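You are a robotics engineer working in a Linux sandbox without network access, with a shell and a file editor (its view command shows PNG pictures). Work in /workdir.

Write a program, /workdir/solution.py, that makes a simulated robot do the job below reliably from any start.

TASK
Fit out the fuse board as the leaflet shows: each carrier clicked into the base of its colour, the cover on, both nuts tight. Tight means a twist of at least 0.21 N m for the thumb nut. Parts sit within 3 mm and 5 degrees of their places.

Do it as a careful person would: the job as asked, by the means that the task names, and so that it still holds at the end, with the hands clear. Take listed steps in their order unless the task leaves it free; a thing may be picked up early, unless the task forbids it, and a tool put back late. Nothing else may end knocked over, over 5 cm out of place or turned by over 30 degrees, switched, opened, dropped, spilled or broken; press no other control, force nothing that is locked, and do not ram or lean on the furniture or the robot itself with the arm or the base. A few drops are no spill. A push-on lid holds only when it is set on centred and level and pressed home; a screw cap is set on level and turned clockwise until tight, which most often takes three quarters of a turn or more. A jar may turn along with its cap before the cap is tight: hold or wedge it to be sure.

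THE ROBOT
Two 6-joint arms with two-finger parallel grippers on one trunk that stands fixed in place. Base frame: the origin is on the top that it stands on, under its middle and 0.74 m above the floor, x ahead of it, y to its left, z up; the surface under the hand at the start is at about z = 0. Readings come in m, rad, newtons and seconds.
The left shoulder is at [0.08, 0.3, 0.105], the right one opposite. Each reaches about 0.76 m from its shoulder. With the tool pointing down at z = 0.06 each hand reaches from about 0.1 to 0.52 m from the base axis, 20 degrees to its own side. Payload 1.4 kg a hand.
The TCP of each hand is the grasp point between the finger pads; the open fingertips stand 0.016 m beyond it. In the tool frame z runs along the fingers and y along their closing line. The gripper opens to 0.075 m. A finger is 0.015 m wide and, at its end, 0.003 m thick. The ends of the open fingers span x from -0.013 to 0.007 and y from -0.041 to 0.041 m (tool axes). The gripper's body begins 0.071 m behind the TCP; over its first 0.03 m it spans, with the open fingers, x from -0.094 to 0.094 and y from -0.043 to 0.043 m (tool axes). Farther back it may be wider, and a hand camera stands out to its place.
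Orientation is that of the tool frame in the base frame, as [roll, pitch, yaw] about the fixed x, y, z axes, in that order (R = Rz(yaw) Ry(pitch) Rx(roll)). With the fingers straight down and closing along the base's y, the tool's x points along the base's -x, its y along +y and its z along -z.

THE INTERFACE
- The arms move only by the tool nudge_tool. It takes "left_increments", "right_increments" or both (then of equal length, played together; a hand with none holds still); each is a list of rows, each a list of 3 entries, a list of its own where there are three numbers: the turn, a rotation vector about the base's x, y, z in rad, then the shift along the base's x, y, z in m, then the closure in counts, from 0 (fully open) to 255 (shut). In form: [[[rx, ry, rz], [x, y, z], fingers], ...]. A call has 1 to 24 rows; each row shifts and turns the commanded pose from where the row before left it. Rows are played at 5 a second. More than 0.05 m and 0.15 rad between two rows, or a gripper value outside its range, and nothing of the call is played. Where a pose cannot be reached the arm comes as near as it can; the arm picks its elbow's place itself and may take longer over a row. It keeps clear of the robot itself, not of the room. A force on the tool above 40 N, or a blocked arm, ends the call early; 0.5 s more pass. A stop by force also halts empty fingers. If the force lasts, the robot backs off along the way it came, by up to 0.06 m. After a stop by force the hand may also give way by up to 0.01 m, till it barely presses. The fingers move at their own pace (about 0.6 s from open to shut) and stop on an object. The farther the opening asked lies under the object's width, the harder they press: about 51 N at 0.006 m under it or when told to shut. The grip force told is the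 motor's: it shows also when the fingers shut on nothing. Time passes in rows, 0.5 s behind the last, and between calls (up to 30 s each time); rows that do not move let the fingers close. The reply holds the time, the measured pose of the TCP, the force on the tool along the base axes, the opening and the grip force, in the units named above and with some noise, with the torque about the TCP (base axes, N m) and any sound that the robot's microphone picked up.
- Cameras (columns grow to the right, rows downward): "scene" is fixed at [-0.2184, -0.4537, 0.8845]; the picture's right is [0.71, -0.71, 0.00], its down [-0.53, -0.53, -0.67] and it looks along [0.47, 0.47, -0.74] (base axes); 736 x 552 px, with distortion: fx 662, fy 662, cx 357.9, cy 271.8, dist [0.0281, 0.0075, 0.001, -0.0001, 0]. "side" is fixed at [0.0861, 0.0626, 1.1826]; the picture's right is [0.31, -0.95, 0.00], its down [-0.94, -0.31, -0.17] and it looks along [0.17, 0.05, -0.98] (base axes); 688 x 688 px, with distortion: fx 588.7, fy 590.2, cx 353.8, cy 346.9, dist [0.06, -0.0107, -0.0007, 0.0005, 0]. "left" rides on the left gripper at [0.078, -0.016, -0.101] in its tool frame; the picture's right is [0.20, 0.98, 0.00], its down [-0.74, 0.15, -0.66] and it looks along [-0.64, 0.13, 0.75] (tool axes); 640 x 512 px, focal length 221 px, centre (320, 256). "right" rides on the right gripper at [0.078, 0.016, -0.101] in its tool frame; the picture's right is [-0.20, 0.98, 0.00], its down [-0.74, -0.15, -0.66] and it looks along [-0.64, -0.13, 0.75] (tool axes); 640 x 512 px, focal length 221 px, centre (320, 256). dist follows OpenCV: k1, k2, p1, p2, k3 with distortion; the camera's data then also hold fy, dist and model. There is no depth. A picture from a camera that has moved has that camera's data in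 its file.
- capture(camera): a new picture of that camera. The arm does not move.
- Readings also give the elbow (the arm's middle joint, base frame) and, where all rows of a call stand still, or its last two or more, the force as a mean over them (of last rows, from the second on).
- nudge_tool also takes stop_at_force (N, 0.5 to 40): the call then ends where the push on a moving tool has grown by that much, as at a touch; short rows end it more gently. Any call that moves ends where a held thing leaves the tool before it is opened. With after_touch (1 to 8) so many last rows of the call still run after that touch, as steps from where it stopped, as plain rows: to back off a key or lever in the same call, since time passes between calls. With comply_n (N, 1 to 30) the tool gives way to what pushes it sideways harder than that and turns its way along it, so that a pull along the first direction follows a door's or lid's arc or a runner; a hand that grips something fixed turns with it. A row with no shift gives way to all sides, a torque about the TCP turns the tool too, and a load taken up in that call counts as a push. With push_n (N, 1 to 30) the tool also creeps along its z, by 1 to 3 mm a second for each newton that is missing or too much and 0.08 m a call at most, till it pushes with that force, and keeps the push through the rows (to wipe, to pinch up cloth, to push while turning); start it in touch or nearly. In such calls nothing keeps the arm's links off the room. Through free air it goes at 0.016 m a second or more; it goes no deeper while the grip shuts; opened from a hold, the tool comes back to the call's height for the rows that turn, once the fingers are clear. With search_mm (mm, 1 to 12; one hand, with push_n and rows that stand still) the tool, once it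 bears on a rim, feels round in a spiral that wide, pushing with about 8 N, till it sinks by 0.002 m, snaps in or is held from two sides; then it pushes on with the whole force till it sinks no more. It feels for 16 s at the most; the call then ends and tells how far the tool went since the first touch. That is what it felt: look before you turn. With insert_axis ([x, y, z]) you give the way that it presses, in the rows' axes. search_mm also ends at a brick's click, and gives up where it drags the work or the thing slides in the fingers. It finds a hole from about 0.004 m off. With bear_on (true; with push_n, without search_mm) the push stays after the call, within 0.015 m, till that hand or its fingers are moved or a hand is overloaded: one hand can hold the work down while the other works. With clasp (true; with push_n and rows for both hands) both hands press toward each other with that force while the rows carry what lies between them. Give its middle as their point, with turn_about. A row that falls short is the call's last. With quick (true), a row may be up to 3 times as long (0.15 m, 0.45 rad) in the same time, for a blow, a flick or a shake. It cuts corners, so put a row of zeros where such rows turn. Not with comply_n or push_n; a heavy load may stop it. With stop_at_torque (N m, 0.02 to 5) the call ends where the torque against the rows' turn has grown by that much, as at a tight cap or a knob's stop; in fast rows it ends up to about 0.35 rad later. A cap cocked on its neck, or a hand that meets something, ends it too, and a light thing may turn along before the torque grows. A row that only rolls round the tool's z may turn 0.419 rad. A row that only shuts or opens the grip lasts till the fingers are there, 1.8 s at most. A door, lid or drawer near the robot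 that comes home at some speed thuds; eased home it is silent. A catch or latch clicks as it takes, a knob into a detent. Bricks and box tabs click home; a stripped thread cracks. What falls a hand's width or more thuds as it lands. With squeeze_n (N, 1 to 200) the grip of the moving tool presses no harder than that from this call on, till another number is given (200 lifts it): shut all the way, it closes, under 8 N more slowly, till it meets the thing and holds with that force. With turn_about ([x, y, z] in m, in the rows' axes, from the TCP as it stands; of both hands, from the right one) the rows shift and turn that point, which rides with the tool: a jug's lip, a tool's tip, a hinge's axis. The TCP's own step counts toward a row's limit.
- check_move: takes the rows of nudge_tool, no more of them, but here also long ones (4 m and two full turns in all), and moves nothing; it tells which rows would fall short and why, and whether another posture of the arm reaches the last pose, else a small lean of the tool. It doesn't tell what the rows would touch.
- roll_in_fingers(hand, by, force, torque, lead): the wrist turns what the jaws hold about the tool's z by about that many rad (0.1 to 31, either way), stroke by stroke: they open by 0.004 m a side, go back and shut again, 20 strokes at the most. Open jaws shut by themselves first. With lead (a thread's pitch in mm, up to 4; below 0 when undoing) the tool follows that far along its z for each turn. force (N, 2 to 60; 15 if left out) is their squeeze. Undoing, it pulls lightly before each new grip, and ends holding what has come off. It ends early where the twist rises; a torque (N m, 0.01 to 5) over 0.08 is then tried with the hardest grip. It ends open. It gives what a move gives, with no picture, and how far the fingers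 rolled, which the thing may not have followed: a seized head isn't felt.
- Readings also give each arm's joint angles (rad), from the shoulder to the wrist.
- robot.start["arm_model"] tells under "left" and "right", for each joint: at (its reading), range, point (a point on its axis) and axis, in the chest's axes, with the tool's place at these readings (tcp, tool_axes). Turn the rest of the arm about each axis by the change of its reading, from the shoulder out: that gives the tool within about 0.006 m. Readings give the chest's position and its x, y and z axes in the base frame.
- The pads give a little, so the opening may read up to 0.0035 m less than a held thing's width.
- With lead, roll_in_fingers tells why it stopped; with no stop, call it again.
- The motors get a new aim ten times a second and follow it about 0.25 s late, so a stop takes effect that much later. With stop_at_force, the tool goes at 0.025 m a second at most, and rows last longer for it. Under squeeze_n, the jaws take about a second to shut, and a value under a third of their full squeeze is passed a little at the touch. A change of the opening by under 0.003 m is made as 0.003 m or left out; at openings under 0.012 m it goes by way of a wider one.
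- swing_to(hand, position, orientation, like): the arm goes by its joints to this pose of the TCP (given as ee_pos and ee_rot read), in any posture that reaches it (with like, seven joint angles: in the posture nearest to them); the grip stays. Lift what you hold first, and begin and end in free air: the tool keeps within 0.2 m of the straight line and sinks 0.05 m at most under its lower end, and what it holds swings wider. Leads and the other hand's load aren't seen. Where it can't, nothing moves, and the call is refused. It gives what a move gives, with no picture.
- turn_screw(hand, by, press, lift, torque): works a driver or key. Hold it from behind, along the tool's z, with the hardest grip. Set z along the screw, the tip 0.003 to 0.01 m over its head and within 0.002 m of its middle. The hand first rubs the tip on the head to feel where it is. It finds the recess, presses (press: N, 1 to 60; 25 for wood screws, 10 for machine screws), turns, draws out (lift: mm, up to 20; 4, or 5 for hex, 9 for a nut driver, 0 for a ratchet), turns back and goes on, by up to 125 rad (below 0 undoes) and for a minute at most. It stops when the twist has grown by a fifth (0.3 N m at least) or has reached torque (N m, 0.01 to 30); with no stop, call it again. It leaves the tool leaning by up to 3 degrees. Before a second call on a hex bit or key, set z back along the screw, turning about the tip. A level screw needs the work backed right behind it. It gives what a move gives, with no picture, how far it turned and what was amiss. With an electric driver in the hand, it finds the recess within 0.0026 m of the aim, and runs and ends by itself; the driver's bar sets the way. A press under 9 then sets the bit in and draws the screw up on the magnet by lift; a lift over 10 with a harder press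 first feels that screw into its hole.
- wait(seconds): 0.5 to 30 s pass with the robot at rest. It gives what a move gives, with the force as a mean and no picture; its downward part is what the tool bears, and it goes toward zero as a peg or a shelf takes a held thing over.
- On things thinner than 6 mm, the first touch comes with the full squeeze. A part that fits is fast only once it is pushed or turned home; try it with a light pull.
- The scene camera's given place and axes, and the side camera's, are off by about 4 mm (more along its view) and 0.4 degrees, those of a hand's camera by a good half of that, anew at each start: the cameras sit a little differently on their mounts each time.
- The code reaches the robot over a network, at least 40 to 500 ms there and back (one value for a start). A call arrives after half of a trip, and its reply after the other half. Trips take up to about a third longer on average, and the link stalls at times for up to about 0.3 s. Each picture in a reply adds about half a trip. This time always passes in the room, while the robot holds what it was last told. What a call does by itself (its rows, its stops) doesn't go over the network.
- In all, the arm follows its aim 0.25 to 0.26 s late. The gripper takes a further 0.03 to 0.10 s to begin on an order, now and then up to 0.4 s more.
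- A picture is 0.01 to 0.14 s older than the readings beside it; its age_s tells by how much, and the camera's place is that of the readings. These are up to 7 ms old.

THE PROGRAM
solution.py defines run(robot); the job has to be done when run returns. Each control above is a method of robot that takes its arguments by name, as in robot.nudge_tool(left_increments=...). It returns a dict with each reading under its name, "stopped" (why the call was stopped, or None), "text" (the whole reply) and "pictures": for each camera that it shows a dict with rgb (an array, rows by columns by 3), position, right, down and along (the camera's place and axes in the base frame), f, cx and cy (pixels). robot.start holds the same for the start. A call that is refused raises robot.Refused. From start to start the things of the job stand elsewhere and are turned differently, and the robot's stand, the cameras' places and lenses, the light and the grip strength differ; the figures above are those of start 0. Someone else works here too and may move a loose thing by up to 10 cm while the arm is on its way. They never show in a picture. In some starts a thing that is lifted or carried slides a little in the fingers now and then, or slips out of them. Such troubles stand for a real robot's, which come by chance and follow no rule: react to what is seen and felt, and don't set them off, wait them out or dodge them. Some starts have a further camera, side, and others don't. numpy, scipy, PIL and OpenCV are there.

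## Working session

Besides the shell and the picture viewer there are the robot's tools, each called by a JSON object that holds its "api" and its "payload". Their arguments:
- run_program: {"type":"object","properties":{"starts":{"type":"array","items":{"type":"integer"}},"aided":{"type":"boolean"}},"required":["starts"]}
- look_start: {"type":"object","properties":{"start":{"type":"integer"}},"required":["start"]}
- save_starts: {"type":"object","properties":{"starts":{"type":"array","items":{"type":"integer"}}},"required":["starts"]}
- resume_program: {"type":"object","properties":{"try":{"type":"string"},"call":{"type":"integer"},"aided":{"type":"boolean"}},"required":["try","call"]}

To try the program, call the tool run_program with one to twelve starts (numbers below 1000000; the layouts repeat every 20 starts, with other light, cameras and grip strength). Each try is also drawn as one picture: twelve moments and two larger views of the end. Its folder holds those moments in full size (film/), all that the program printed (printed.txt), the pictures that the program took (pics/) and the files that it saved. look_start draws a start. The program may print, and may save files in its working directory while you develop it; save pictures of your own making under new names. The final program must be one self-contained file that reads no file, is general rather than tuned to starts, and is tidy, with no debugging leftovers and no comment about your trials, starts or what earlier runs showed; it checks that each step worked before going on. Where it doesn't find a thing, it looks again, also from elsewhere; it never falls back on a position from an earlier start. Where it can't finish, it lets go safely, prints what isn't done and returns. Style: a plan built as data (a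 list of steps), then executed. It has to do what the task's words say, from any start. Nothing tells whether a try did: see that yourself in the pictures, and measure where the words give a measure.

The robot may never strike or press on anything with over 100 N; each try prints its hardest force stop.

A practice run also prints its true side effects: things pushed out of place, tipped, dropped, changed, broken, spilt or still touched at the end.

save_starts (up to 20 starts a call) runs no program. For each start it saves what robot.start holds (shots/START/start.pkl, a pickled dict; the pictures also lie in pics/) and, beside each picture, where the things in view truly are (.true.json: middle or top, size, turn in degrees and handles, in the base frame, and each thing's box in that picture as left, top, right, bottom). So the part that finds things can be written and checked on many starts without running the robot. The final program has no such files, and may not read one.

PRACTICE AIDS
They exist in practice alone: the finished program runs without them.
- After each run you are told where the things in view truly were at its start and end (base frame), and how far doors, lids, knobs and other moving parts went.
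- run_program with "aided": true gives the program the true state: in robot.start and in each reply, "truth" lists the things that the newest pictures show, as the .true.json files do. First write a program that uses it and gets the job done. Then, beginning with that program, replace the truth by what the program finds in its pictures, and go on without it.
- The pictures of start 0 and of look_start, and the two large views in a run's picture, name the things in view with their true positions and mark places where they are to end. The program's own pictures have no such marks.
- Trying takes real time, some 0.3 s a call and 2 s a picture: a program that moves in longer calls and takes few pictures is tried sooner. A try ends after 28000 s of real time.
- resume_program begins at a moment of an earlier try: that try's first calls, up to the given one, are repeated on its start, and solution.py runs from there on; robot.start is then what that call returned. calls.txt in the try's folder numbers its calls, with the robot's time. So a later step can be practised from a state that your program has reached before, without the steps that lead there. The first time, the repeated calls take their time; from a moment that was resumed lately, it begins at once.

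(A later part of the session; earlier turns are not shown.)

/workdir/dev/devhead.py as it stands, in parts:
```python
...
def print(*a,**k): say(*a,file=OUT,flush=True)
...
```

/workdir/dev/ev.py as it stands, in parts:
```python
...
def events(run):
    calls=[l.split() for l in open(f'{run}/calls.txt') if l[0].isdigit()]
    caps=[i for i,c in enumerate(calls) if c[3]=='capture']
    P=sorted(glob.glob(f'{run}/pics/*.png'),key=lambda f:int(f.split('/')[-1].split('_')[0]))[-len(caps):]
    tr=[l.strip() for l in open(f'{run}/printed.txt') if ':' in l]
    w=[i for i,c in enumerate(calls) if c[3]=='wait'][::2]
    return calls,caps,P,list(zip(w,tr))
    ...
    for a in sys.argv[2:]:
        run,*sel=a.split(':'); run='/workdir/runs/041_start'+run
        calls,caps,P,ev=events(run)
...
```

View /tmp/e2.png

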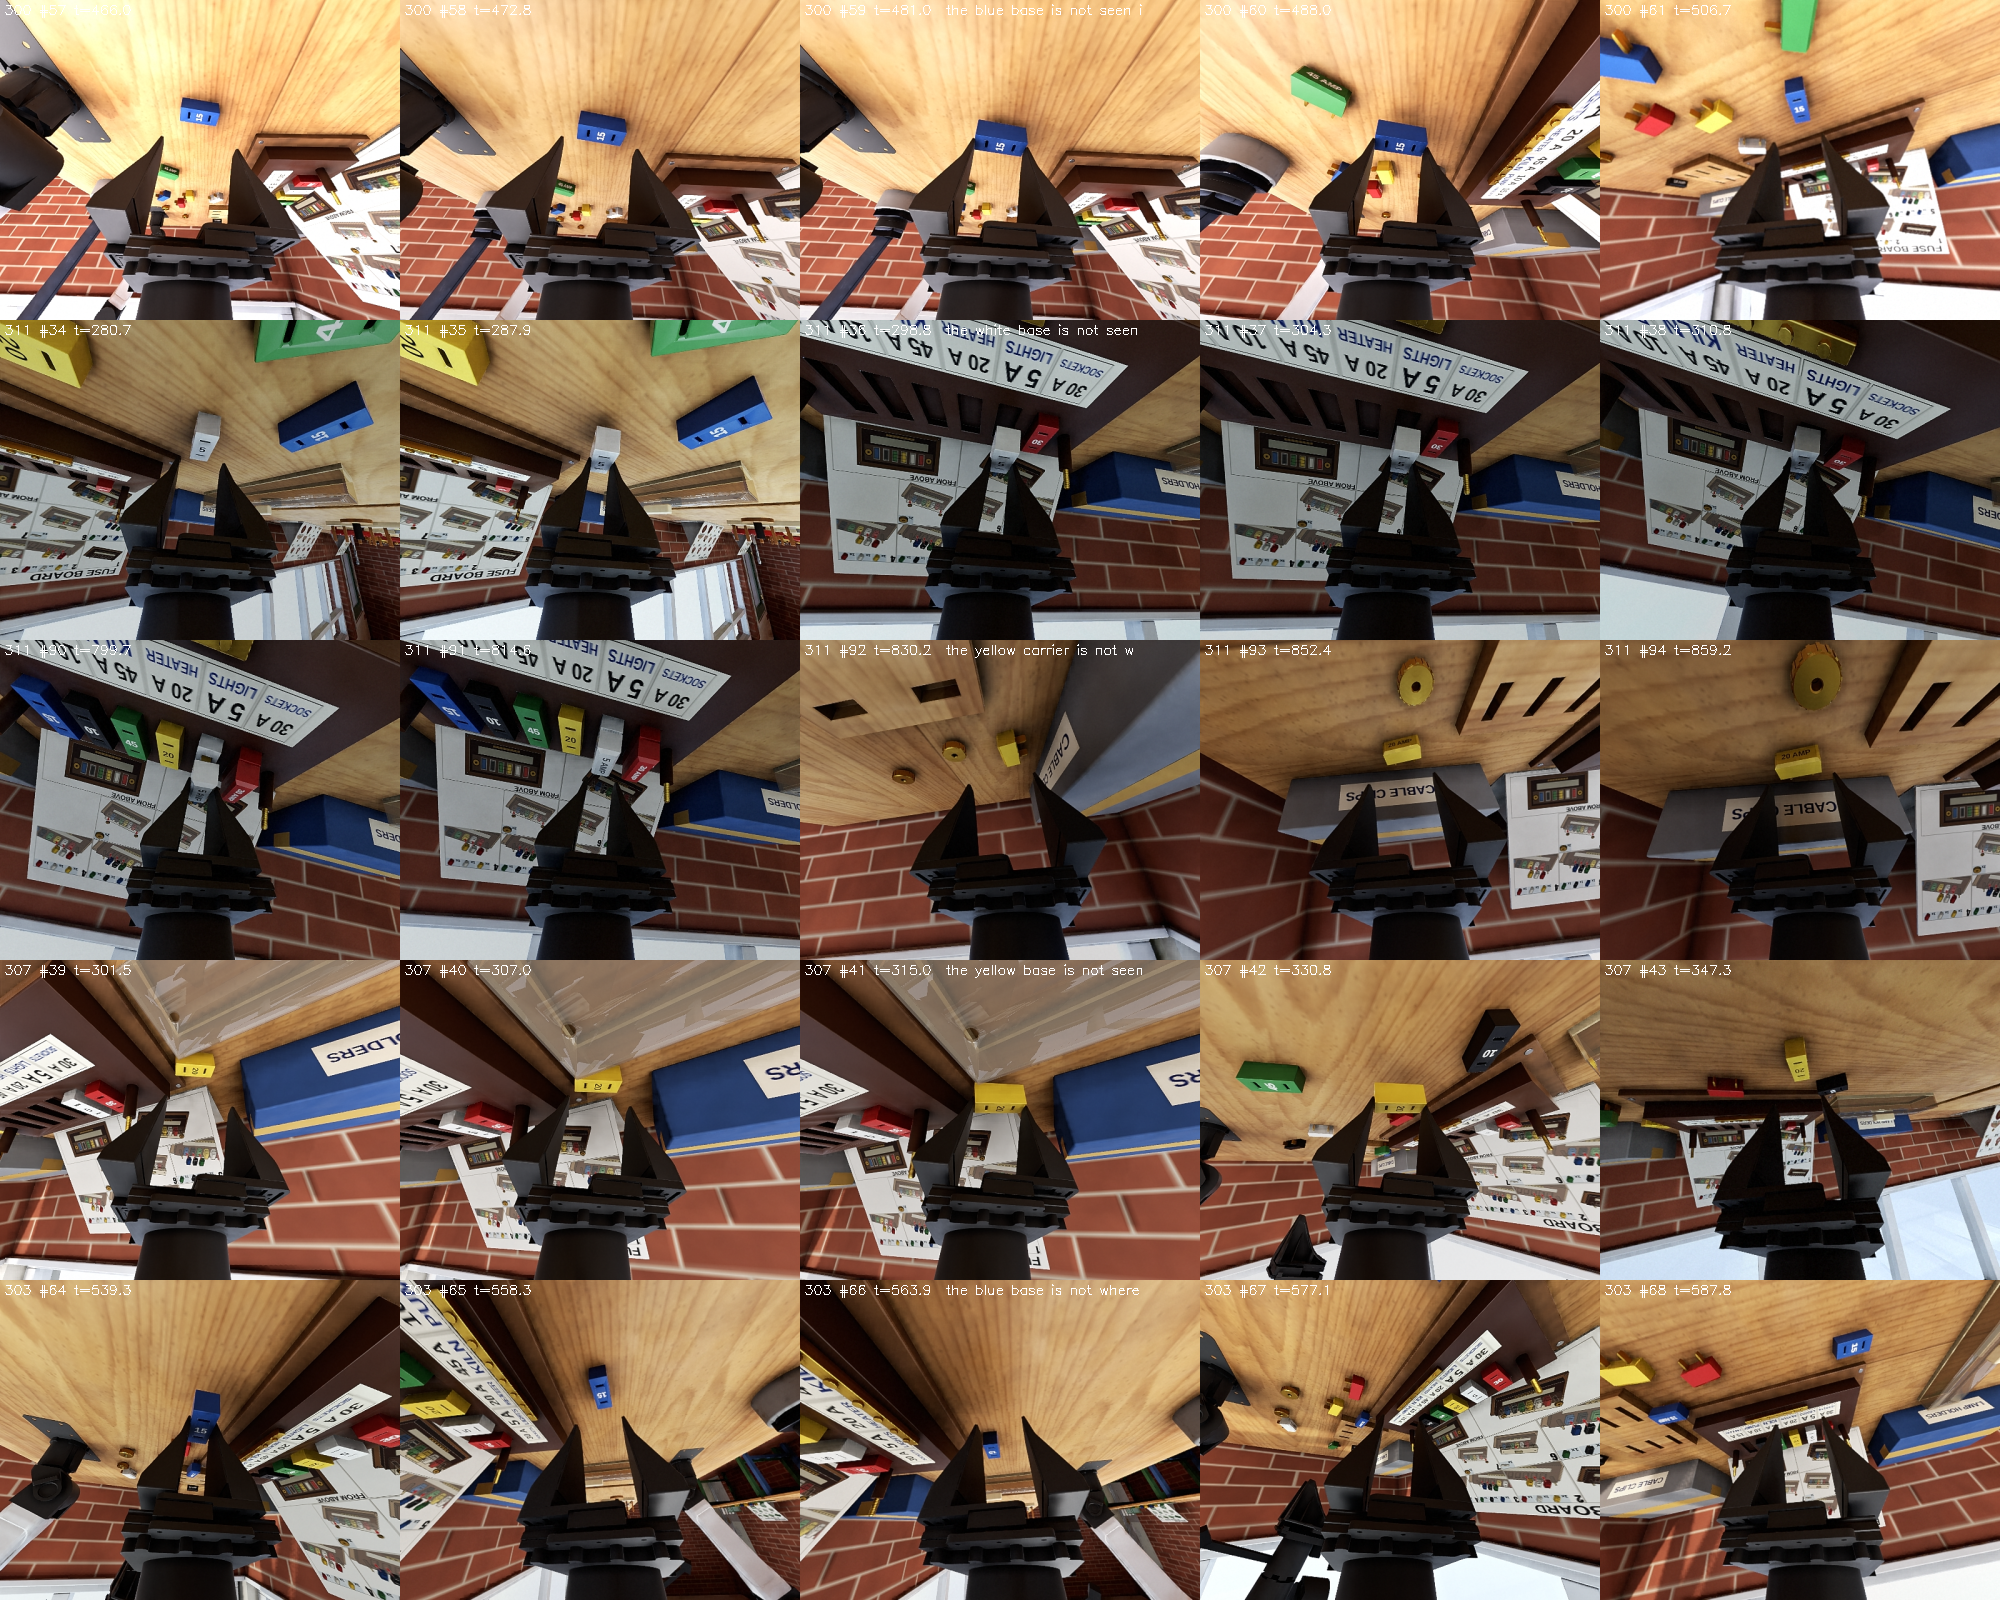

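View /tmp/e3.png

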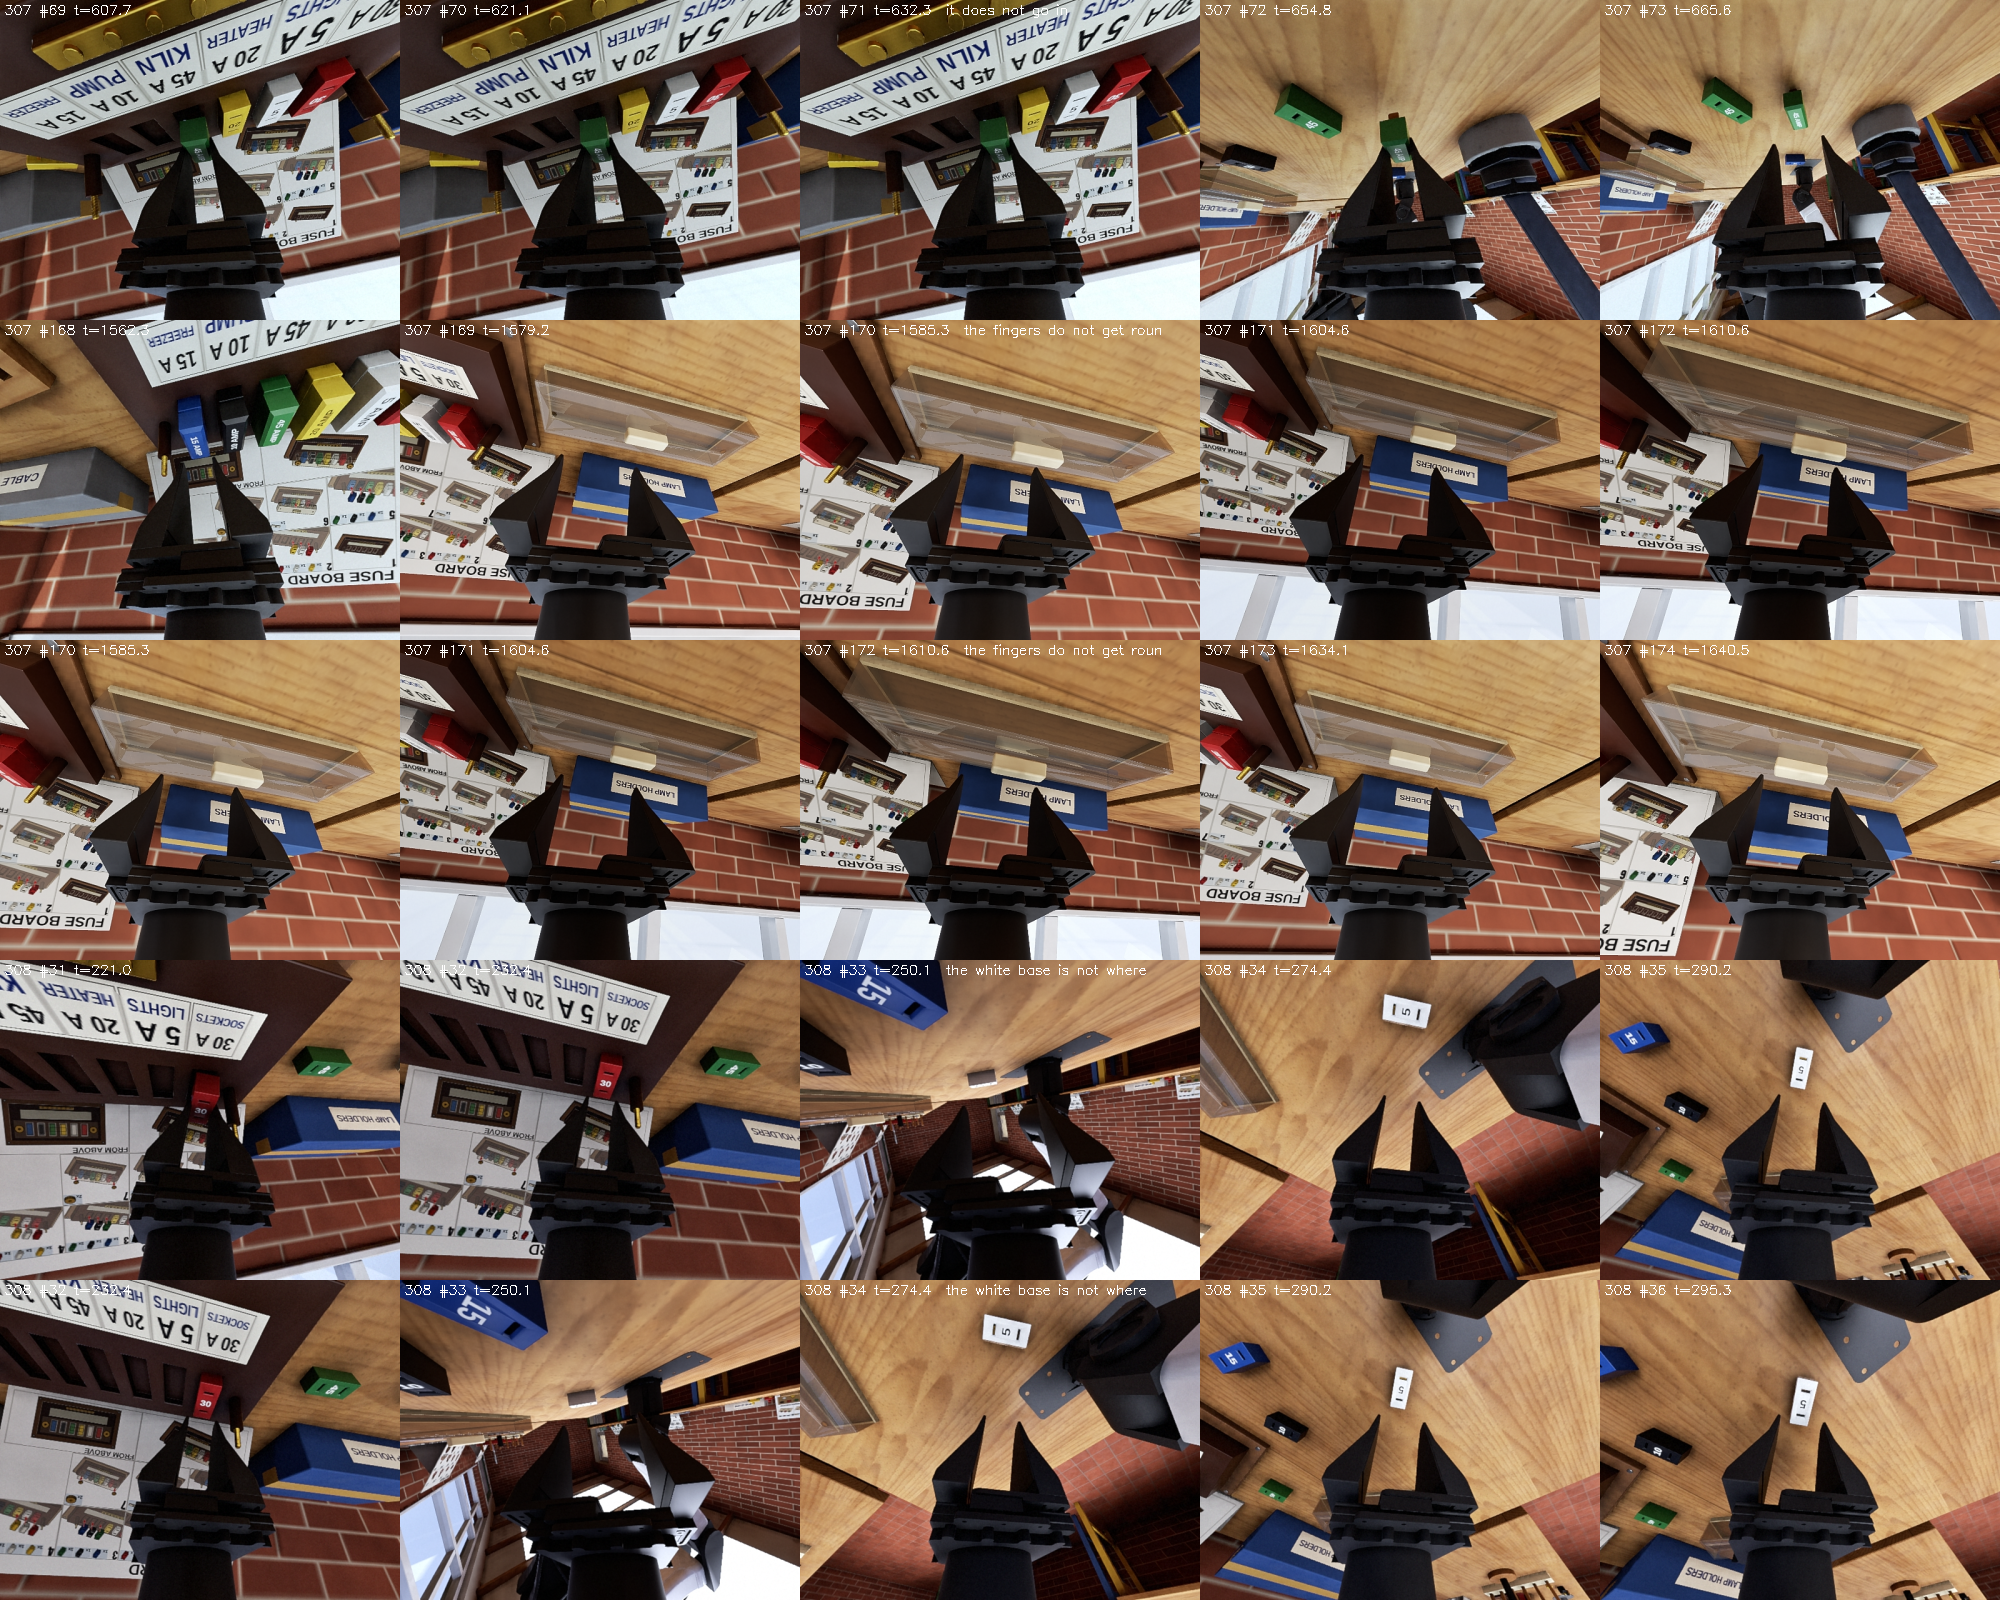

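{"api": "run_program", "payload": {"starts": [321,322,324,325,329,330,333,335,337,339], "aided": false}}

```text
start 321: the program ran to its end; ended at 2246 s after 917 calls; force stops 1, the hardest at 40 N; side effects: none; picture: runs/042_start321/film.png
truly, at the start (base frame, m): fuse base middle [0.478, 0.38, 0.012], turned -18.0 degrees; fuse base middle [0.144, 0.067, 0.012], turned -137.0 degrees; fuse base middle [0.25, 0.133, 0.012], turned -17.0 degrees; fuse base middle [0.328, 0.2, 0.012], turned 105.0 degrees; fuse base middle [0.133, 0.183, 0.012], turned -170.0 degrees; fuse base middle [0.297, 0.005, 0.012], turned -41.0 degrees; fuse cover middle [0.34, 0.53, 0.032], turned 162.0 degrees; fuse carrier middle [0.173, -0.053, 0.011], turned -171.0 degrees; fuse carrier middle [0.32, 0.105, 0.011], turned 177.0 degrees; fuse carrier middle [0.142, -0.234, 0.011], turned 168.0 degrees; fuse carrier middle [0.266, -0.094, 0.011], turned 5.0 degrees; fuse carrier middle [0.259, -0.183, 0.011], turned -9.0 degrees; fuse carrier middle [0.469, -0.323, 0.011], turned -122.0 degrees; thumb nut middle [0.288, -0.368, 0.008], turned -29.0 degrees; thumb nut middle [0.345, -0.389, 0.008], turned -166.0 degrees; carrier holder middle [0.375, -0.185, 0.01], turned -90.0 degrees
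truly, at the end (base frame, m): fuse base middle [0.483, 0.197, 0.044], turned -90.0 degrees; fuse base middle [0.483, 0.159, 0.044], turned -90.0 degrees; fuse base middle [0.483, 0.12, 0.044], turned 90.0 degrees; fuse base middle [0.483, 0.081, 0.044], turned 90.0 degrees; fuse base middle [0.483, 0.042, 0.044], turned 90.0 degrees; fuse base middle [0.483, 0.002, 0.044], turned -90.0 degrees; fuse cover middle [0.483, 0.099, 0.075], turned 90.0 degrees; fuse carrier middle [0.483, 0.197, 0.062], turned -90.0 degrees; fuse carrier middle [0.483, 0.159, 0.062], turned -90.0 degrees; fuse carrier middle [0.483, 0.12, 0.062], turned -90.0 degrees; fuse carrier middle [0.483, 0.081, 0.062], turned -91.0 degrees; fuse carrier middle [0.483, 0.042, 0.062], turned -91.0 degrees; fuse carrier middle [0.483, 0.002, 0.062], turned -90.0 degrees; thumb nut middle [0.483, 0.232, 0.096], turned -51.0 degrees; thumb nut middle [0.483, -0.032, 0.096], turned -137.0 degrees; carrier holder middle [0.375, -0.185, 0.01], turned -90.0 degrees
the blue base: the blue base is not where it was
The fuse board is fitted out.

start 322: the program ran to its end; ended at 2300 s after 922 calls; force stops 0; side effects: none; picture: runs/042_start322/film.png
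truly, at the start (base frame, m): fuse base middle [0.277, -0.061, 0.012], turned -12.0 degrees; fuse base middle [0.304, 0.41, 0.012], turned -81.0 degrees; fuse base middle [0.18, 0.158, 0.012], turned -61.0 degrees; fuse base middle [0.25, 0.0, 0.012], turned -86.0 degrees; fuse base middle [0.363, 0.174, 0.012], turned -121.0 degrees; fuse base middle [0.098, 0.013, 0.012], turned -43.0 degrees; fuse cover middle [0.305, 0.279, 0.032], turned -3.0 degrees; fuse carrier middle [0.234, -0.141, 0.011], turned 68.0 degrees; fuse carrier middle [0.268, -0.535, 0.011], turned -5.0 degrees; fuse carrier middle [0.348, -0.527, 0.011], turned -85.0 degrees; fuse carrier middle [0.164, -0.078, 0.011], turned -35.0 degrees; fuse carrier middle [0.173, -0.276, 0.011], turned -157.0 degrees; fuse carrier middle [0.193, -0.467, 0.011], turned -53.0 degrees; thumb nut middle [0.203, -0.211, 0.008], turned -160.0 degrees; thumb nut middle [0.357, -0.461, 0.008], turned -178.0 degrees; carrier holder middle [0.325, -0.335, 0.01], turned -90.0 degrees
truly, at the end (base frame, m): fuse base middle [0.433, 0.047, 0.044], turned 90.0 degrees; fuse base middle [0.433, 0.009, 0.044], turned -90.0 degrees; fuse base middle [0.433, -0.03, 0.044], turned -90.0 degrees; fuse base middle [0.433, -0.07, 0.044], turned -90.0 degrees; fuse base middle [0.433, -0.109, 0.044], turned 90.0 degrees; fuse base middle [0.433, -0.147, 0.044], turned -91.0 degrees; fuse cover middle [0.305, 0.279, 0.032], turned -3.0 degrees; fuse carrier middle [0.433, 0.047, 0.062], turned 90.0 degrees; fuse carrier middle [0.432, 0.009, 0.062], turned -90.0 degrees; fuse carrier middle [0.433, -0.03, 0.062], turned -90.0 degrees; fuse carrier middle [0.433, -0.069, 0.062], turned 90.0 degrees; fuse carrier middle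 [0.173, -0.276, 0.011], turned -157.0 degrees; fuse carrier middle [0.193, -0.467, 0.011], turned -53.0 degrees; thumb nut middle [0.255, -0.015, 0.008], turned -180.0 degrees; thumb nut middle [0.357, -0.461, 0.008], turned -178.0 degrees; carrier holder middle [0.325, -0.335, 0.01], turned -90.0 degrees
the black carrier: the fingers do not get round the black carrier
the black carrier: the right hand was stopped
the black carrier: the fingers did not shut on the black carrier
the black carrier: the black carrier is not where it was
the black carrier: the fingers did not shut on the black carrier
the black carrier: the black carrier is not where it was
the black carrier: the black carrier is not where it was
the black carrier: the black carrier is not where it was
the black carrier: the fingers did not shut on the black carrier
Not done: the black carrier, the blue carrier, the cover, the left nut, the right nut, tightening the left nut, tightening the right nut

start 324: the program ran to its end; ended at 1923 s after 812 calls; force stops 0; side effects: none; picture: runs/042_start324/film.png
truly, at the start (base frame, m): fuse base middle [0.455, 0.275, 0.012], turned -155.0 degrees; fuse base middle [0.234, 0.202, 0.012], turned -106.0 degrees; fuse base middle [0.211, 0.109, 0.012], turned 165.0 degrees; fuse base middle [0.148, 0.01, 0.012], turned 119.0 degrees; fuse base middle [0.333, 0.362, 0.012], turned -107.0 degrees; fuse base middle [0.227, 0.324, 0.012], turned 159.0 degrees; fuse cover middle [0.132, 0.473, 0.032], turned 8.0 degrees; fuse carrier middle [0.381, -0.377, 0.011], turned -89.0 degrees; fuse carrier middle [0.178, -0.264, 0.011], turned 157.0 degrees; fuse carrier middle [0.449, -0.18, 0.011], turned -72.0 degrees; fuse carrier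 middle [0.208, -0.399, 0.011], turned 127.0 degrees; fuse carrier middle [0.243, 0.029, 0.011], turned 132.0 degrees; fuse carrier middle [0.175, -0.156, 0.011], turned 110.0 degrees; thumb nut middle [0.215, -0.096, 0.008], turned 108.0 degrees; thumb nut middle [0.282, -0.426, 0.008], turned 174.0 degrees; carrier holder middle [0.325, -0.235, 0.01], turned -90.0 degrees
truly, at the end (base frame, m): fuse base middle [0.433, 0.147, 0.044], turned -90.0 degrees; fuse base middle [0.433, 0.109, 0.044], turned 90.0 degrees; fuse base middle [0.433, 0.07, 0.044], turned -90.0 degrees; fuse base middle [0.433, 0.031, 0.044], turned -90.0 degrees; fuse base middle [0.433, -0.009, 0.044], turned -90.0 degrees; fuse base middle [0.433, -0.047, 0.044], turned 90.0 degrees; fuse cover middle [0.433, 0.049, 0.075], turned -90.0 degrees; fuse carrier middle [0.433, 0.147, 0.062], turned -91.0 degrees; fuse carrier middle [0.433, 0.109, 0.062], turned -90.0 degrees; fuse carrier middle [0.433, 0.07, 0.062], turned -90.0 degrees; fuse carrier middle [0.433, 0.031, 0.062], turned -90.0 degrees; fuse carrier middle [0.433, -0.009, 0.062], turned 90.0 degrees; fuse carrier middle [0.433, -0.047, 0.062], turned 90.0 degrees; thumb nut middle [0.433, 0.182, 0.096], turned 87.0 degrees; thumb nut middle [0.433, -0.082, 0.096], turned 146.0 degrees; carrier holder middle [0.325, -0.235, 0.01], turned -90.0 degrees
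The fuse board is fitted out.

start 325: the program ran to its end; ended at 1808 s after 830 calls; force stops 1, the hardest at 40 N; side effects: none; picture: runs/042_start325/film.png
truly, at the start (base frame, m): fuse base middle [0.198, 0.159, 0.012], turned 173.0 degrees; fuse base middle [0.121, 0.034, 0.012], turned 171.0 degrees; fuse base middle [0.134, 0.133, 0.012], turned 69.0 degrees; fuse base middle [0.185, 0.044, 0.012], turned -130.0 degrees; fuse base middle [0.268, 0.347, 0.012], turned -85.0 degrees; fuse base middle [0.273, 0.066, 0.012], turned 105.0 degrees; fuse cover middle [0.277, 0.429, 0.032], turned -176.0 degrees; fuse carrier middle [0.391, -0.19, 0.015], turned -92.0 degrees; fuse carrier middle [0.258, -0.472, 0.011], turned -166.0 degrees; fuse carrier middle [0.411, -0.425, 0.011], turned 11.0 degrees; fuse carrier middle [0.208, -0.163, 0.011], turned 150.0 degrees; fuse carrier middle [0.256, -0.09, 0.011], turned -19.0 degrees; fuse carrier middle [0.173, -0.045, 0.011], turned 65.0 degrees; thumb nut middle [0.179, -0.229, 0.008], turned 24.0 degrees; thumb nut middle [0.219, -0.411, 0.008], turned -85.0 degrees; carrier holder middle [0.325, -0.285, 0.01], turned -90.0 degrees
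truly, at the end (base frame, m): fuse base middle [0.433, 0.097, 0.044], turned -90.0 degrees; fuse base middle [0.433, 0.059, 0.044], turned 90.0 degrees; fuse base middle [0.433, 0.02, 0.044], turned 90.0 degrees; fuse base middle [0.433, -0.02, 0.044], turned 90.0 degrees; fuse base middle [0.433, -0.059, 0.044], turned 90.0 degrees; fuse base middle [0.433, -0.097, 0.044], turned 90.0 degrees; fuse cover middle [0.433, 0.001, 0.075], turned 90.0 degrees; fuse carrier middle [0.433, 0.098, 0.062], turned -90.0 degrees; fuse carrier middle [0.433, 0.059, 0.062], turned -90.0 degrees; fuse carrier middle [0.433, 0.02, 0.062], turned -90.0 degrees; fuse carrier middle [0.433, -0.02, 0.062], turned 90.0 degrees; fuse carrier middle [0.433, -0.059, 0.062], turned -90.0 degrees; fuse carrier middle [0.433, -0.097, 0.062], turned 91.0 degrees; thumb nut middle [0.433, -0.132, 0.096], turned 66.0 degrees; thumb nut middle [0.433, 0.132, 0.096], turned -100.0 degrees; carrier holder middle [0.325, -0.285, 0.01], turned -90.0 degrees
the white base: the left hand was stopped
The fuse board is fitted out.

start 329: the program ran to its end; ended at 1867 s after 913 calls; force stops 0; side effects: none; picture: runs/042_start329/film.png
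truly, at the start (base frame, m): fuse base middle [0.321, 0.249, 0.012], turned -73.0 degrees; fuse base middle [0.32, 0.321, 0.012], turned 35.0 degrees; fuse base middle [0.52, 0.312, 0.012], turned 35.0 degrees; fuse base middle [0.332, 0.177, 0.012], turned 69.0 degrees; fuse base middle [0.287, 0.108, 0.012], turned 47.0 degrees; fuse base middle [0.165, 0.164, 0.012], turned 92.0 degrees; fuse cover middle [0.38, 0.44, 0.032], turned 179.0 degrees; fuse carrier middle [0.306, -0.336, 0.011], turned 127.0 degrees; fuse carrier middle [0.282, -0.141, 0.011], turned -113.0 degrees; fuse carrier middle [0.528, -0.361, 0.011], turned 5.0 degrees; fuse carrier middle [0.436, -0.367, 0.011], turned -76.0 degrees; fuse carrier middle [0.37, 0.039, 0.011], turned 45.0 degrees; fuse carrier middle [0.501, -0.485, 0.011], turned -125.0 degrees; thumb nut middle [0.371, -0.468, 0.008], turned 114.0 degrees; thumb nut middle [0.281, -0.228, 0.008], turned 138.0 degrees; carrier holder middle [0.425, -0.235, 0.01], turned -90.0 degrees
truly, at the end (base frame, m): fuse base middle [0.533, 0.147, 0.044], turned -90.0 degrees; fuse base middle [0.533, 0.109, 0.044], turned 90.0 degrees; fuse base middle [0.533, 0.07, 0.044], turned 90.0 degrees; fuse base middle [0.533, 0.031, 0.044], turned 90.0 degrees; fuse base middle [0.533, -0.008, 0.044], turned 90.0 degrees; fuse base middle [0.533, -0.047, 0.044], turned 90.0 degrees; fuse cover middle [0.534, 0.05, 0.075], turned 90.0 degrees; fuse carrier middle [0.533, 0.147, 0.062], turned -90.0 degrees; fuse carrier middle [0.533, 0.109, 0.062], turned -90.0 degrees; fuse carrier middle [0.533, 0.07, 0.062], turned -90.0 degrees; fuse carrier middle [0.533, 0.031, 0.062], turned -91.0 degrees; fuse carrier middle [0.533, -0.008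, 0.062], turned -90.0 degrees; fuse carrier middle [0.533, -0.047, 0.062], turned 90.0 degrees; thumb nut middle [0.533, -0.082, 0.096], turned 107.0 degrees; thumb nut middle [0.533, 0.182, 0.096], turned 146.0 degrees; carrier holder middle [0.425, -0.235, 0.01], turned -90.0 degrees
the white base: the white base is not where it was
The fuse board is fitted out.

start 330: the program ran to its end; ended at 2389 s after 991 calls; force stops 0; side effects: none; picture: runs/042_start330/film.png
truly, at the start (base frame, m): fuse base middle [0.435, 0.27, 0.012], turned 151.0 degrees; fuse base middle [0.379, 0.194, 0.012], turned 30.0 degrees; fuse base middle [0.386, 0.497, 0.012], turned 72.0 degrees; fuse base middle [0.287, 0.185, 0.012], turned 161.0 degrees; fuse base middle [0.182, 0.262, 0.012], turned 112.0 degrees; fuse base middle [0.363, 0.055, 0.012], turned -42.0 degrees; fuse cover middle [0.397, 0.369, 0.032], turned -1.0 degrees; fuse carrier middle [0.508, -0.458, 0.011], turned -169.0 degrees; fuse carrier middle [0.532, -0.379, 0.011], turned -140.0 degrees; fuse carrier middle [0.35, -0.177, 0.011], turned -68.0 degrees; fuse carrier middle [0.338, -0.388, 0.011], turned 76.0 degrees; fuse carrier middle [0.274, 0.087, 0.011], turned 48.0 degrees; fuse carrier middle [0.232, -0.219, 0.011], turned -46.0 degrees; thumb nut middle [0.641, -0.227, 0.008], turned 170.0 degrees; thumb nut middle [0.403, -0.501, 0.008], turned -157.0 degrees; carrier holder middle [0.425, -0.285, 0.01], turned -90.0 degrees
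truly, at the end (base frame, m): fuse base middle [0.533, 0.097, 0.044], turned 90.0 degrees; fuse base middle [0.533, 0.059, 0.044], turned 90.0 degrees; fuse base middle [0.533, 0.02, 0.044], turned 90.0 degrees; fuse base middle [0.533, -0.02, 0.044], turned 90.0 degrees; fuse base middle [0.533, -0.059, 0.044], turned 90.0 degrees; fuse base middle [0.533, -0.097, 0.044], turned -90.0 degrees; fuse cover middle [0.533, 0.0, 0.075], turned -90.0 degrees; fuse carrier middle [0.533, 0.097, 0.062], turned -90.0 degrees; fuse carrier middle [0.533, 0.059, 0.062], turned -90.0 degrees; fuse carrier middle [0.533, 0.02, 0.062], turned -90.0 degrees; fuse carrier middle [0.532, -0.02, 0.062], turned -90.0 degrees; fuse carrier middle [0.532, -0.059, 0.062], turned 91.0 degrees; fuse carrier middle [0.533, -0.097, 0.062], turned 91.0 degrees; thumb nut middle [0.533, -0.132, 0.096], turned 149.0 degrees; thumb nut middle [0.533, 0.132, 0.096], turned 179.0 degrees; carrier holder middle [0.425, -0.285, 0.01], turned -90.0 degrees
the black base: the black base is not seen in the hand
the black base: the black base is not seen in the hand
the black base: the black base is not seen in the hand
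The fuse board is fitted out.

start 333: the program ran to its end; ended at 2312 s after 1095 calls; force stops 0; side effects: none; picture: runs/042_start333/film.png
truly, at the start (base frame, m): fuse base middle [0.297, -0.052, 0.012], turned 80.0 degrees; fuse base middle [0.237, 0.361, 0.012], turned -103.0 degrees; fuse base middle [0.4, 0.154, 0.012], turned -111.0 degrees; fuse base middle [0.518, 0.111, 0.012], turned 112.0 degrees; fuse base middle [0.2, 0.023, 0.012], turned -171.0 degrees; fuse base middle [0.489, 0.17, 0.012], turned -108.0 degrees; fuse cover middle [0.315, 0.266, 0.032], turned -4.0 degrees; fuse carrier middle [0.211, -0.107, 0.011], turned 53.0 degrees; fuse carrier middle [0.444, -0.311, 0.011], turned 107.0 degrees; fuse carrier middle [0.246, -0.58, 0.011], turned 55.0 degrees; fuse carrier middle [0.259, -0.332, 0.011], turned -15.0 degrees; fuse carrier middle [0.539, -0.329, 0.011], turned -25.0 degrees; fuse carrier middle [0.317, -0.592, 0.011], turned -93.0 degrees; thumb nut middle [0.218, -0.441, 0.008], turned -162.0 degrees; thumb nut middle [0.308, -0.254, 0.008], turned -78.0 degrees; carrier holder middle [0.411, -0.403, 0.01], turned -91.0 degrees
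truly, at the end (base frame, m): fuse base middle [0.483, -0.003, 0.044], turned 90.0 degrees; fuse base middle [0.483, -0.042, 0.044], turned 90.0 degrees; fuse base middle [0.483, -0.081, 0.044], turned -90.0 degrees; fuse base middle [0.483, -0.12, 0.044], turned -90.0 degrees; fuse base middle [0.483, -0.159, 0.044], turned 90.0 degrees; fuse base middle [0.483, -0.197, 0.044], turned -90.0 degrees; fuse cover middle [0.484, -0.1, 0.075], turned 90.0 degrees; fuse carrier middle [0.483, -0.002, 0.062], turned -90.0 degrees; fuse carrier middle [0.483, -0.042, 0.062], turned 90.0 degrees; fuse carrier middle [0.483, -0.081, 0.062], turned 90.0 degrees; fuse carrier middle [0.483, -0.12, 0.062], turned 90.0 degrees; fuse carrier middle [0.483, -0.159, 0.062], turned 90.0 degrees; fuse carrier middle [0.483, -0.197, 0.062], turned 90.0 degrees; thumb nut middle [0.483, -0.232, 0.096], turned 180.0 degrees; thumb nut middle [0.483, 0.032, 0.096], turned -96.0 degrees; carrier holder middle [0.411, -0.403, 0.01], turned -91.0 degrees
the white carrier: the white carrier is not seen in the hand
the white carrier: the white carrier is not seen in the hand
the white carrier: the white carrier is not seen in the hand
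the black carrier: the black carrier is not seen in the hand
The fuse board is fitted out.

start 335: the program ran to its end; ended at 2447 s after 1197 calls; force stops 1, the hardest at 40 N; side effects: none; picture: runs/042_start335/film.png
truly, at the start (base frame, m): fuse base middle [0.412, 0.02, 0.012], turned -23.0 degrees; fuse base middle [0.355, -0.124, 0.012], turned -121.0 degrees; fuse base middle [0.379, -0.069, 0.012], turned 96.0 degrees; fuse base middle [0.269, -0.195, 0.012], turned 50.0 degrees; fuse base middle [0.297, -0.069, 0.012], turned 177.0 degrees; fuse base middle [0.443, 0.087, 0.012], turned -103.0 degrees; fuse cover middle [0.207, 0.112, 0.032], turned 171.0 degrees; fuse carrier middle [0.53, -0.513, 0.011], turned -6.0 degrees; fuse carrier middle [0.285, -0.26, 0.011], turned -178.0 degrees; fuse carrier middle [0.323, -0.42, 0.011], turned -11.0 degrees; fuse carrier middle [0.509, -0.666, 0.011], turned -12.0 degrees; fuse carrier middle [0.355, -0.216, 0.011], turned -26.0 degrees; fuse carrier middle [0.249, -0.363, 0.011], turned -174.0 degrees; thumb nut middle [0.365, -0.643, 0.008], turned 9.0 degrees; thumb nut middle [0.388, -0.366, 0.008], turned -26.0 degrees; carrier holder middle [0.425, -0.535, 0.01], turned -90.0 degrees
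truly, at the end (base frame, m): fuse base middle [0.533, -0.153, 0.044], turned -90.0 degrees; fuse base middle [0.533, -0.192, 0.044], turned -90.0 degrees; fuse base middle [0.533, -0.231, 0.044], turned 90.0 degrees; fuse base middle [0.533, -0.27, 0.044], turned -90.0 degrees; fuse base middle [0.533, -0.309, 0.044], turned 90.0 degrees; fuse base middle [0.533, -0.347, 0.044], turned 90.0 degrees; fuse cover middle [0.534, -0.25, 0.075], turned 90.0 degrees; fuse carrier middle [0.533, -0.153, 0.062], turned 90.0 degrees; fuse carrier middle [0.532, -0.192, 0.062], turned 90.0 degrees; fuse carrier middle [0.533, -0.231, 0.062], turned 90.0 degrees; fuse carrier middle [0.533, -0.27, 0.062], turned -90.0 degrees; fuse carrier middle [0.533, -0.309, 0.062], turned 90.0 degrees; fuse carrier middle [0.533, -0.347, 0.062], turned 91.0 degrees; thumb nut middle [0.533, -0.382, 0.096], turned 68.0 degrees; thumb nut middle [0.533, -0.118, 0.096], turned -41.0 degrees; carrier holder middle [0.425, -0.535, 0.01], turned -90.0 degrees
the green base: the right hand was stopped
the green base: the right hand was stopped
the blue base: the blue base is not where it was
the left nut: the nut is not seen in the hand
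the left nut: the nut is not seen in the hand
the left nut: it does not go in
The fuse board is fitted out.

start 337: the program ran to its end; ended at 2192 s after 1020 calls; force stops 1, the hardest at 40 N; side effects: none; picture: runs/042_start337/film.png
truly, at the start (base frame, m): fuse base middle [0.498, 0.114, 0.012], turned 68.0 degrees; fuse base middle [0.355, -0.003, 0.012], turned 102.0 degrees; fuse base middle [0.504, 0.169, 0.012], turned -67.0 degrees; fuse base middle [0.319, 0.142, 0.012], turned -105.0 degrees; fuse base middle [0.223, -0.031, 0.012], turned 82.0 degrees; fuse base middle [0.342, -0.137, 0.012], turned -84.0 degrees; fuse cover middle [0.416, 0.318, 0.032], turned 0.0 degrees; fuse carrier middle [0.312, -0.206, 0.011], turned -118.0 degrees; fuse carrier middle [0.186, -0.418, 0.011], turned 36.0 degrees; fuse carrier middle [0.207, -0.181, 0.011], turned 122.0 degrees; fuse carrier middle [0.287, -0.293, 0.011], turned 48.0 degrees; fuse carrier middle [0.32, -0.071, 0.011], turned 115.0 degrees; fuse carrier middle [0.547, -0.379, 0.011], turned -30.0 degrees; thumb nut middle [0.284, -0.588, 0.008], turned 50.0 degrees; thumb nut middle [0.487, -0.577, 0.008], turned 7.0 degrees; carrier holder middle [0.425, -0.435, 0.01], turned -90.0 degrees
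truly, at the end (base frame, m): fuse base middle [0.533, -0.053, 0.044], turned 90.0 degrees; fuse base middle [0.533, -0.092, 0.044], turned 90.0 degrees; fuse base middle [0.533, -0.131, 0.044], turned -90.0 degrees; fuse base middle [0.533, -0.17, 0.044], turned -90.0 degrees; fuse base middle [0.533, -0.209, 0.044], turned -90.0 degrees; fuse base middle [0.533, -0.247, 0.044], turned -90.0 degrees; fuse cover middle [0.534, -0.151, 0.075], turned 90.0 degrees; fuse carrier middle [0.533, -0.053, 0.062], turned 90.0 degrees; fuse carrier middle [0.533, -0.092, 0.062], turned -90.0 degrees; fuse carrier middle [0.533, -0.131, 0.062], turned 90.0 degrees; fuse carrier middle [0.533, -0.17, 0.062], turned -90.0 degrees; fuse carrier middle [0.533, -0.209, 0.062], turned 90.0 degrees; fuse carrier middle [0.533, -0.247, 0.062], turned 91.0 degrees; thumb nut middle [0.533, -0.282, 0.096], turned 15.0 degrees; thumb nut middle [0.533, -0.018, 0.096], turned -2.0 degrees; carrier holder middle [0.425, -0.435, 0.01], turned -90.0 degrees
the black base: the right hand was stopped
the left nut: the right hand was stopped
The fuse board is fitted out.

start 339: the program ran to its end; ended at 2450 s after 992 calls; force stops 0; side effects: none; picture: runs/042_start339/film.png
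truly, at the start (base frame, m): fuse base middle [0.401, 0.092, 0.012], turned 157.0 degrees; fuse base middle [0.356, -0.249, 0.012], turned -63.0 degrees; fuse base middle [0.282, 0.026, 0.012], turned -128.0 degrees; fuse base middle [0.55, 0.08, 0.012], turned 14.0 degrees; fuse base middle [0.292, -0.13, 0.012], turned 90.0 degrees; fuse base middle [0.463, 0.144, 0.012], turned 133.0 degrees; fuse cover middle [0.278, 0.319, 0.032], turned 38.0 degrees; fuse carrier middle [0.264, -0.248, 0.011], turned 102.0 degrees; fuse carrier middle [0.389, -0.555, 0.011], turned -7.0 degrees; fuse carrier middle [0.53, -0.381, 0.011], turned -156.0 degrees; fuse carrier middle [0.511, -0.564, 0.011], turned -19.0 degrees; fuse carrier middle [0.452, -0.678, 0.011], turned 20.0 degrees; fuse carrier middle [0.259, -0.391, 0.011], turned 106.0 degrees; thumb nut middle [0.374, -0.192, 0.008], turned -78.0 degrees; thumb nut middle [0.199, -0.518, 0.008], turned 21.0 degrees; carrier holder middle [0.425, -0.435, 0.01], turned -90.0 degrees
truly, at the end (base frame, m): fuse base middle [0.533, -0.053, 0.044], turned 90.0 degrees; fuse base middle [0.533, -0.092, 0.044], turned -90.0 degrees; fuse base middle [0.533, -0.131, 0.044], turned 90.0 degrees; fuse base middle [0.533, -0.17, 0.044], turned 90.0 degrees; fuse base middle [0.533, -0.209, 0.044], turned 90.0 degrees; fuse base middle [0.533, -0.247, 0.044], turned 90.0 degrees; fuse cover middle [0.534, -0.15, 0.075], turned 90.0 degrees; fuse carrier middle [0.533, -0.053, 0.062], turned 90.0 degrees; fuse carrier middle [0.533, -0.092, 0.062], turned 90.0 degrees; fuse carrier middle [0.533, -0.131, 0.062], turned 90.0 degrees; fuse carrier middle [0.533, -0.17, 0.062], turned 90.0 degrees; fuse carrier middle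 [0.533, -0.209, 0.062], turned -90.0 degrees; fuse carrier middle [0.533, -0.247, 0.062], turned 90.0 degrees; thumb nut middle [0.533, -0.282, 0.096], turned -95.0 degrees; thumb nut middle [0.533, -0.018, 0.096], turned 27.0 degrees; carrier holder middle [0.425, -0.435, 0.01], turned -90.0 degrees
The fuse board is fitted out.
```

```bash
cd /workdir/runs; sed -i "s#run='/workdir/runs/041_start'+run#run=glob.glob('/workdir/runs/04[1-9]_start'+run)[-1]#" /workdir/dev/ev.py; python /workdir/dev/ev.py /tmp/e1.png 322:0,2,3,4,8; python - <<'E'
import sys; sys.path.insert(0,'/workdir/dev')
from ev import *
calls,caps,P,ev=events('/workdir/runs/042_start322'); print(len(caps),[(calls[i][1],int(np.searchsorted(caps,i))-1) for i,t in ev]); print([calls[c][1] for c in caps[100:]])
E
```

```text
322 0 ['524', '1078.7'] the black carrier: the fingers do not get round the black carrier 120
322 2 ['617', '1363.3'] the black carrier: the fingers did not shut on the black carrier 150
322 3 ['628', '1400.1'] the black carrier: the black carrier is not where it was 152
322 4 ['707', '1652.5'] the black carrier: the fingers did not shut on the black carrier 180
322 8 ['918', '2290.3'] the black carrier: the fingers did not shut on the black carrier 260
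261 [('1078.7', 120), ('1136.5', 123), ('1363.3', 150), ('1400.1', 152), ('1652.5', 180), ('1699.2', 181), ('1886.6', 207), ('2103.7', 234), ('2290.3', 260)]
['835.7', '843.0', '858.1', '861.4', '874.4', '896.6', '902.2', '908.1', '916.7', '929.0', '931.0', '940.3', '953.1', '956.6', '969.4', '1007.5', '1011.7', '1018.7', '1022.0', '1064.8', '1069.5', '1091.4', '1126.1', '1131.0', '1150.2', '1164.2', '1167.3', '1171.6', '1177.0', '1180.8', '1186.0', '1190.9', '1195.9', '1200.5', '1203.6', '1206.5', '1209.4', '1220.0', '1223.3', '1229.0', '1233.9', '1238.1', '1243.0', '1245.9', '1250.3', '1258.3', '1293.8', '1315.8', '1334.2', '1351.2', '1355.2', '1373.3', '1397.5', '1409.6', '1415.4', '1421.3', '1433.7', '1436.2', '1440.4', '1443.8', '1448.6', '1452.8', '1458.6', '1464.0', '1469.1', '1472.3', '1476.0', '1478.9', '1483.1', '1493.5', '1497.2', '1503.2', '1507.4', '1512.5', '1516.8', '1520.6', '1530.2', '1567.8', '1606.5', '1638.8', '1643.3', '1695.0', '1703.2', '1713.9', '1723.4', '1735.7', '1739.8', '1742.8', '1747.6', '1753.3', '1756.1', '1760.3', '1765.2', '1769.9', '1772.7', '1775.5', '1779.4', '1790.5', '1793.5', '1797.0', '1802.6', '1807.1', '1810.5', '1815.2', '1820.4', '1828.5', '1842.5', '1883.5', '1896.4', '1902.8', '1912.0', '1925.5', '1929.8', '1933.7', '1939.0', '1942.1', '1947.4', '1953.0', '1955.6', '1958.3', '1968.8', '1971.8', '1974.7', '1979.6', '1983.5', '1987.5', '1991.5', '1995.5', '1998.8', '2003.5', '2005.5', '2013.5', '2047.6', '2079.7', '2100.5', '2113.0', '2122.2', '2130.1', '2144.3', '2148.0', '2151.2', '2155.7', '2160.3', '2164.7', '2169.9', '2175.7', '2181.1', '2184.4', '2187.5', '2191.5', '2202.5', '2206.7', '2211.8', '2216.1', '2220.6', '2224.5', '2229.0', '2232.5', '2240.1', '2275.3', '2280.6']Traceback (most recent call last):
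  File "/workdir/dev/ev.py", line 19, in <module>
    im=cv2.resize(cv2.imread(P[j]),(400,320),interpolation=cv2.INTER_AREA)
                             ~^^^
IndexError: list index out of range
```

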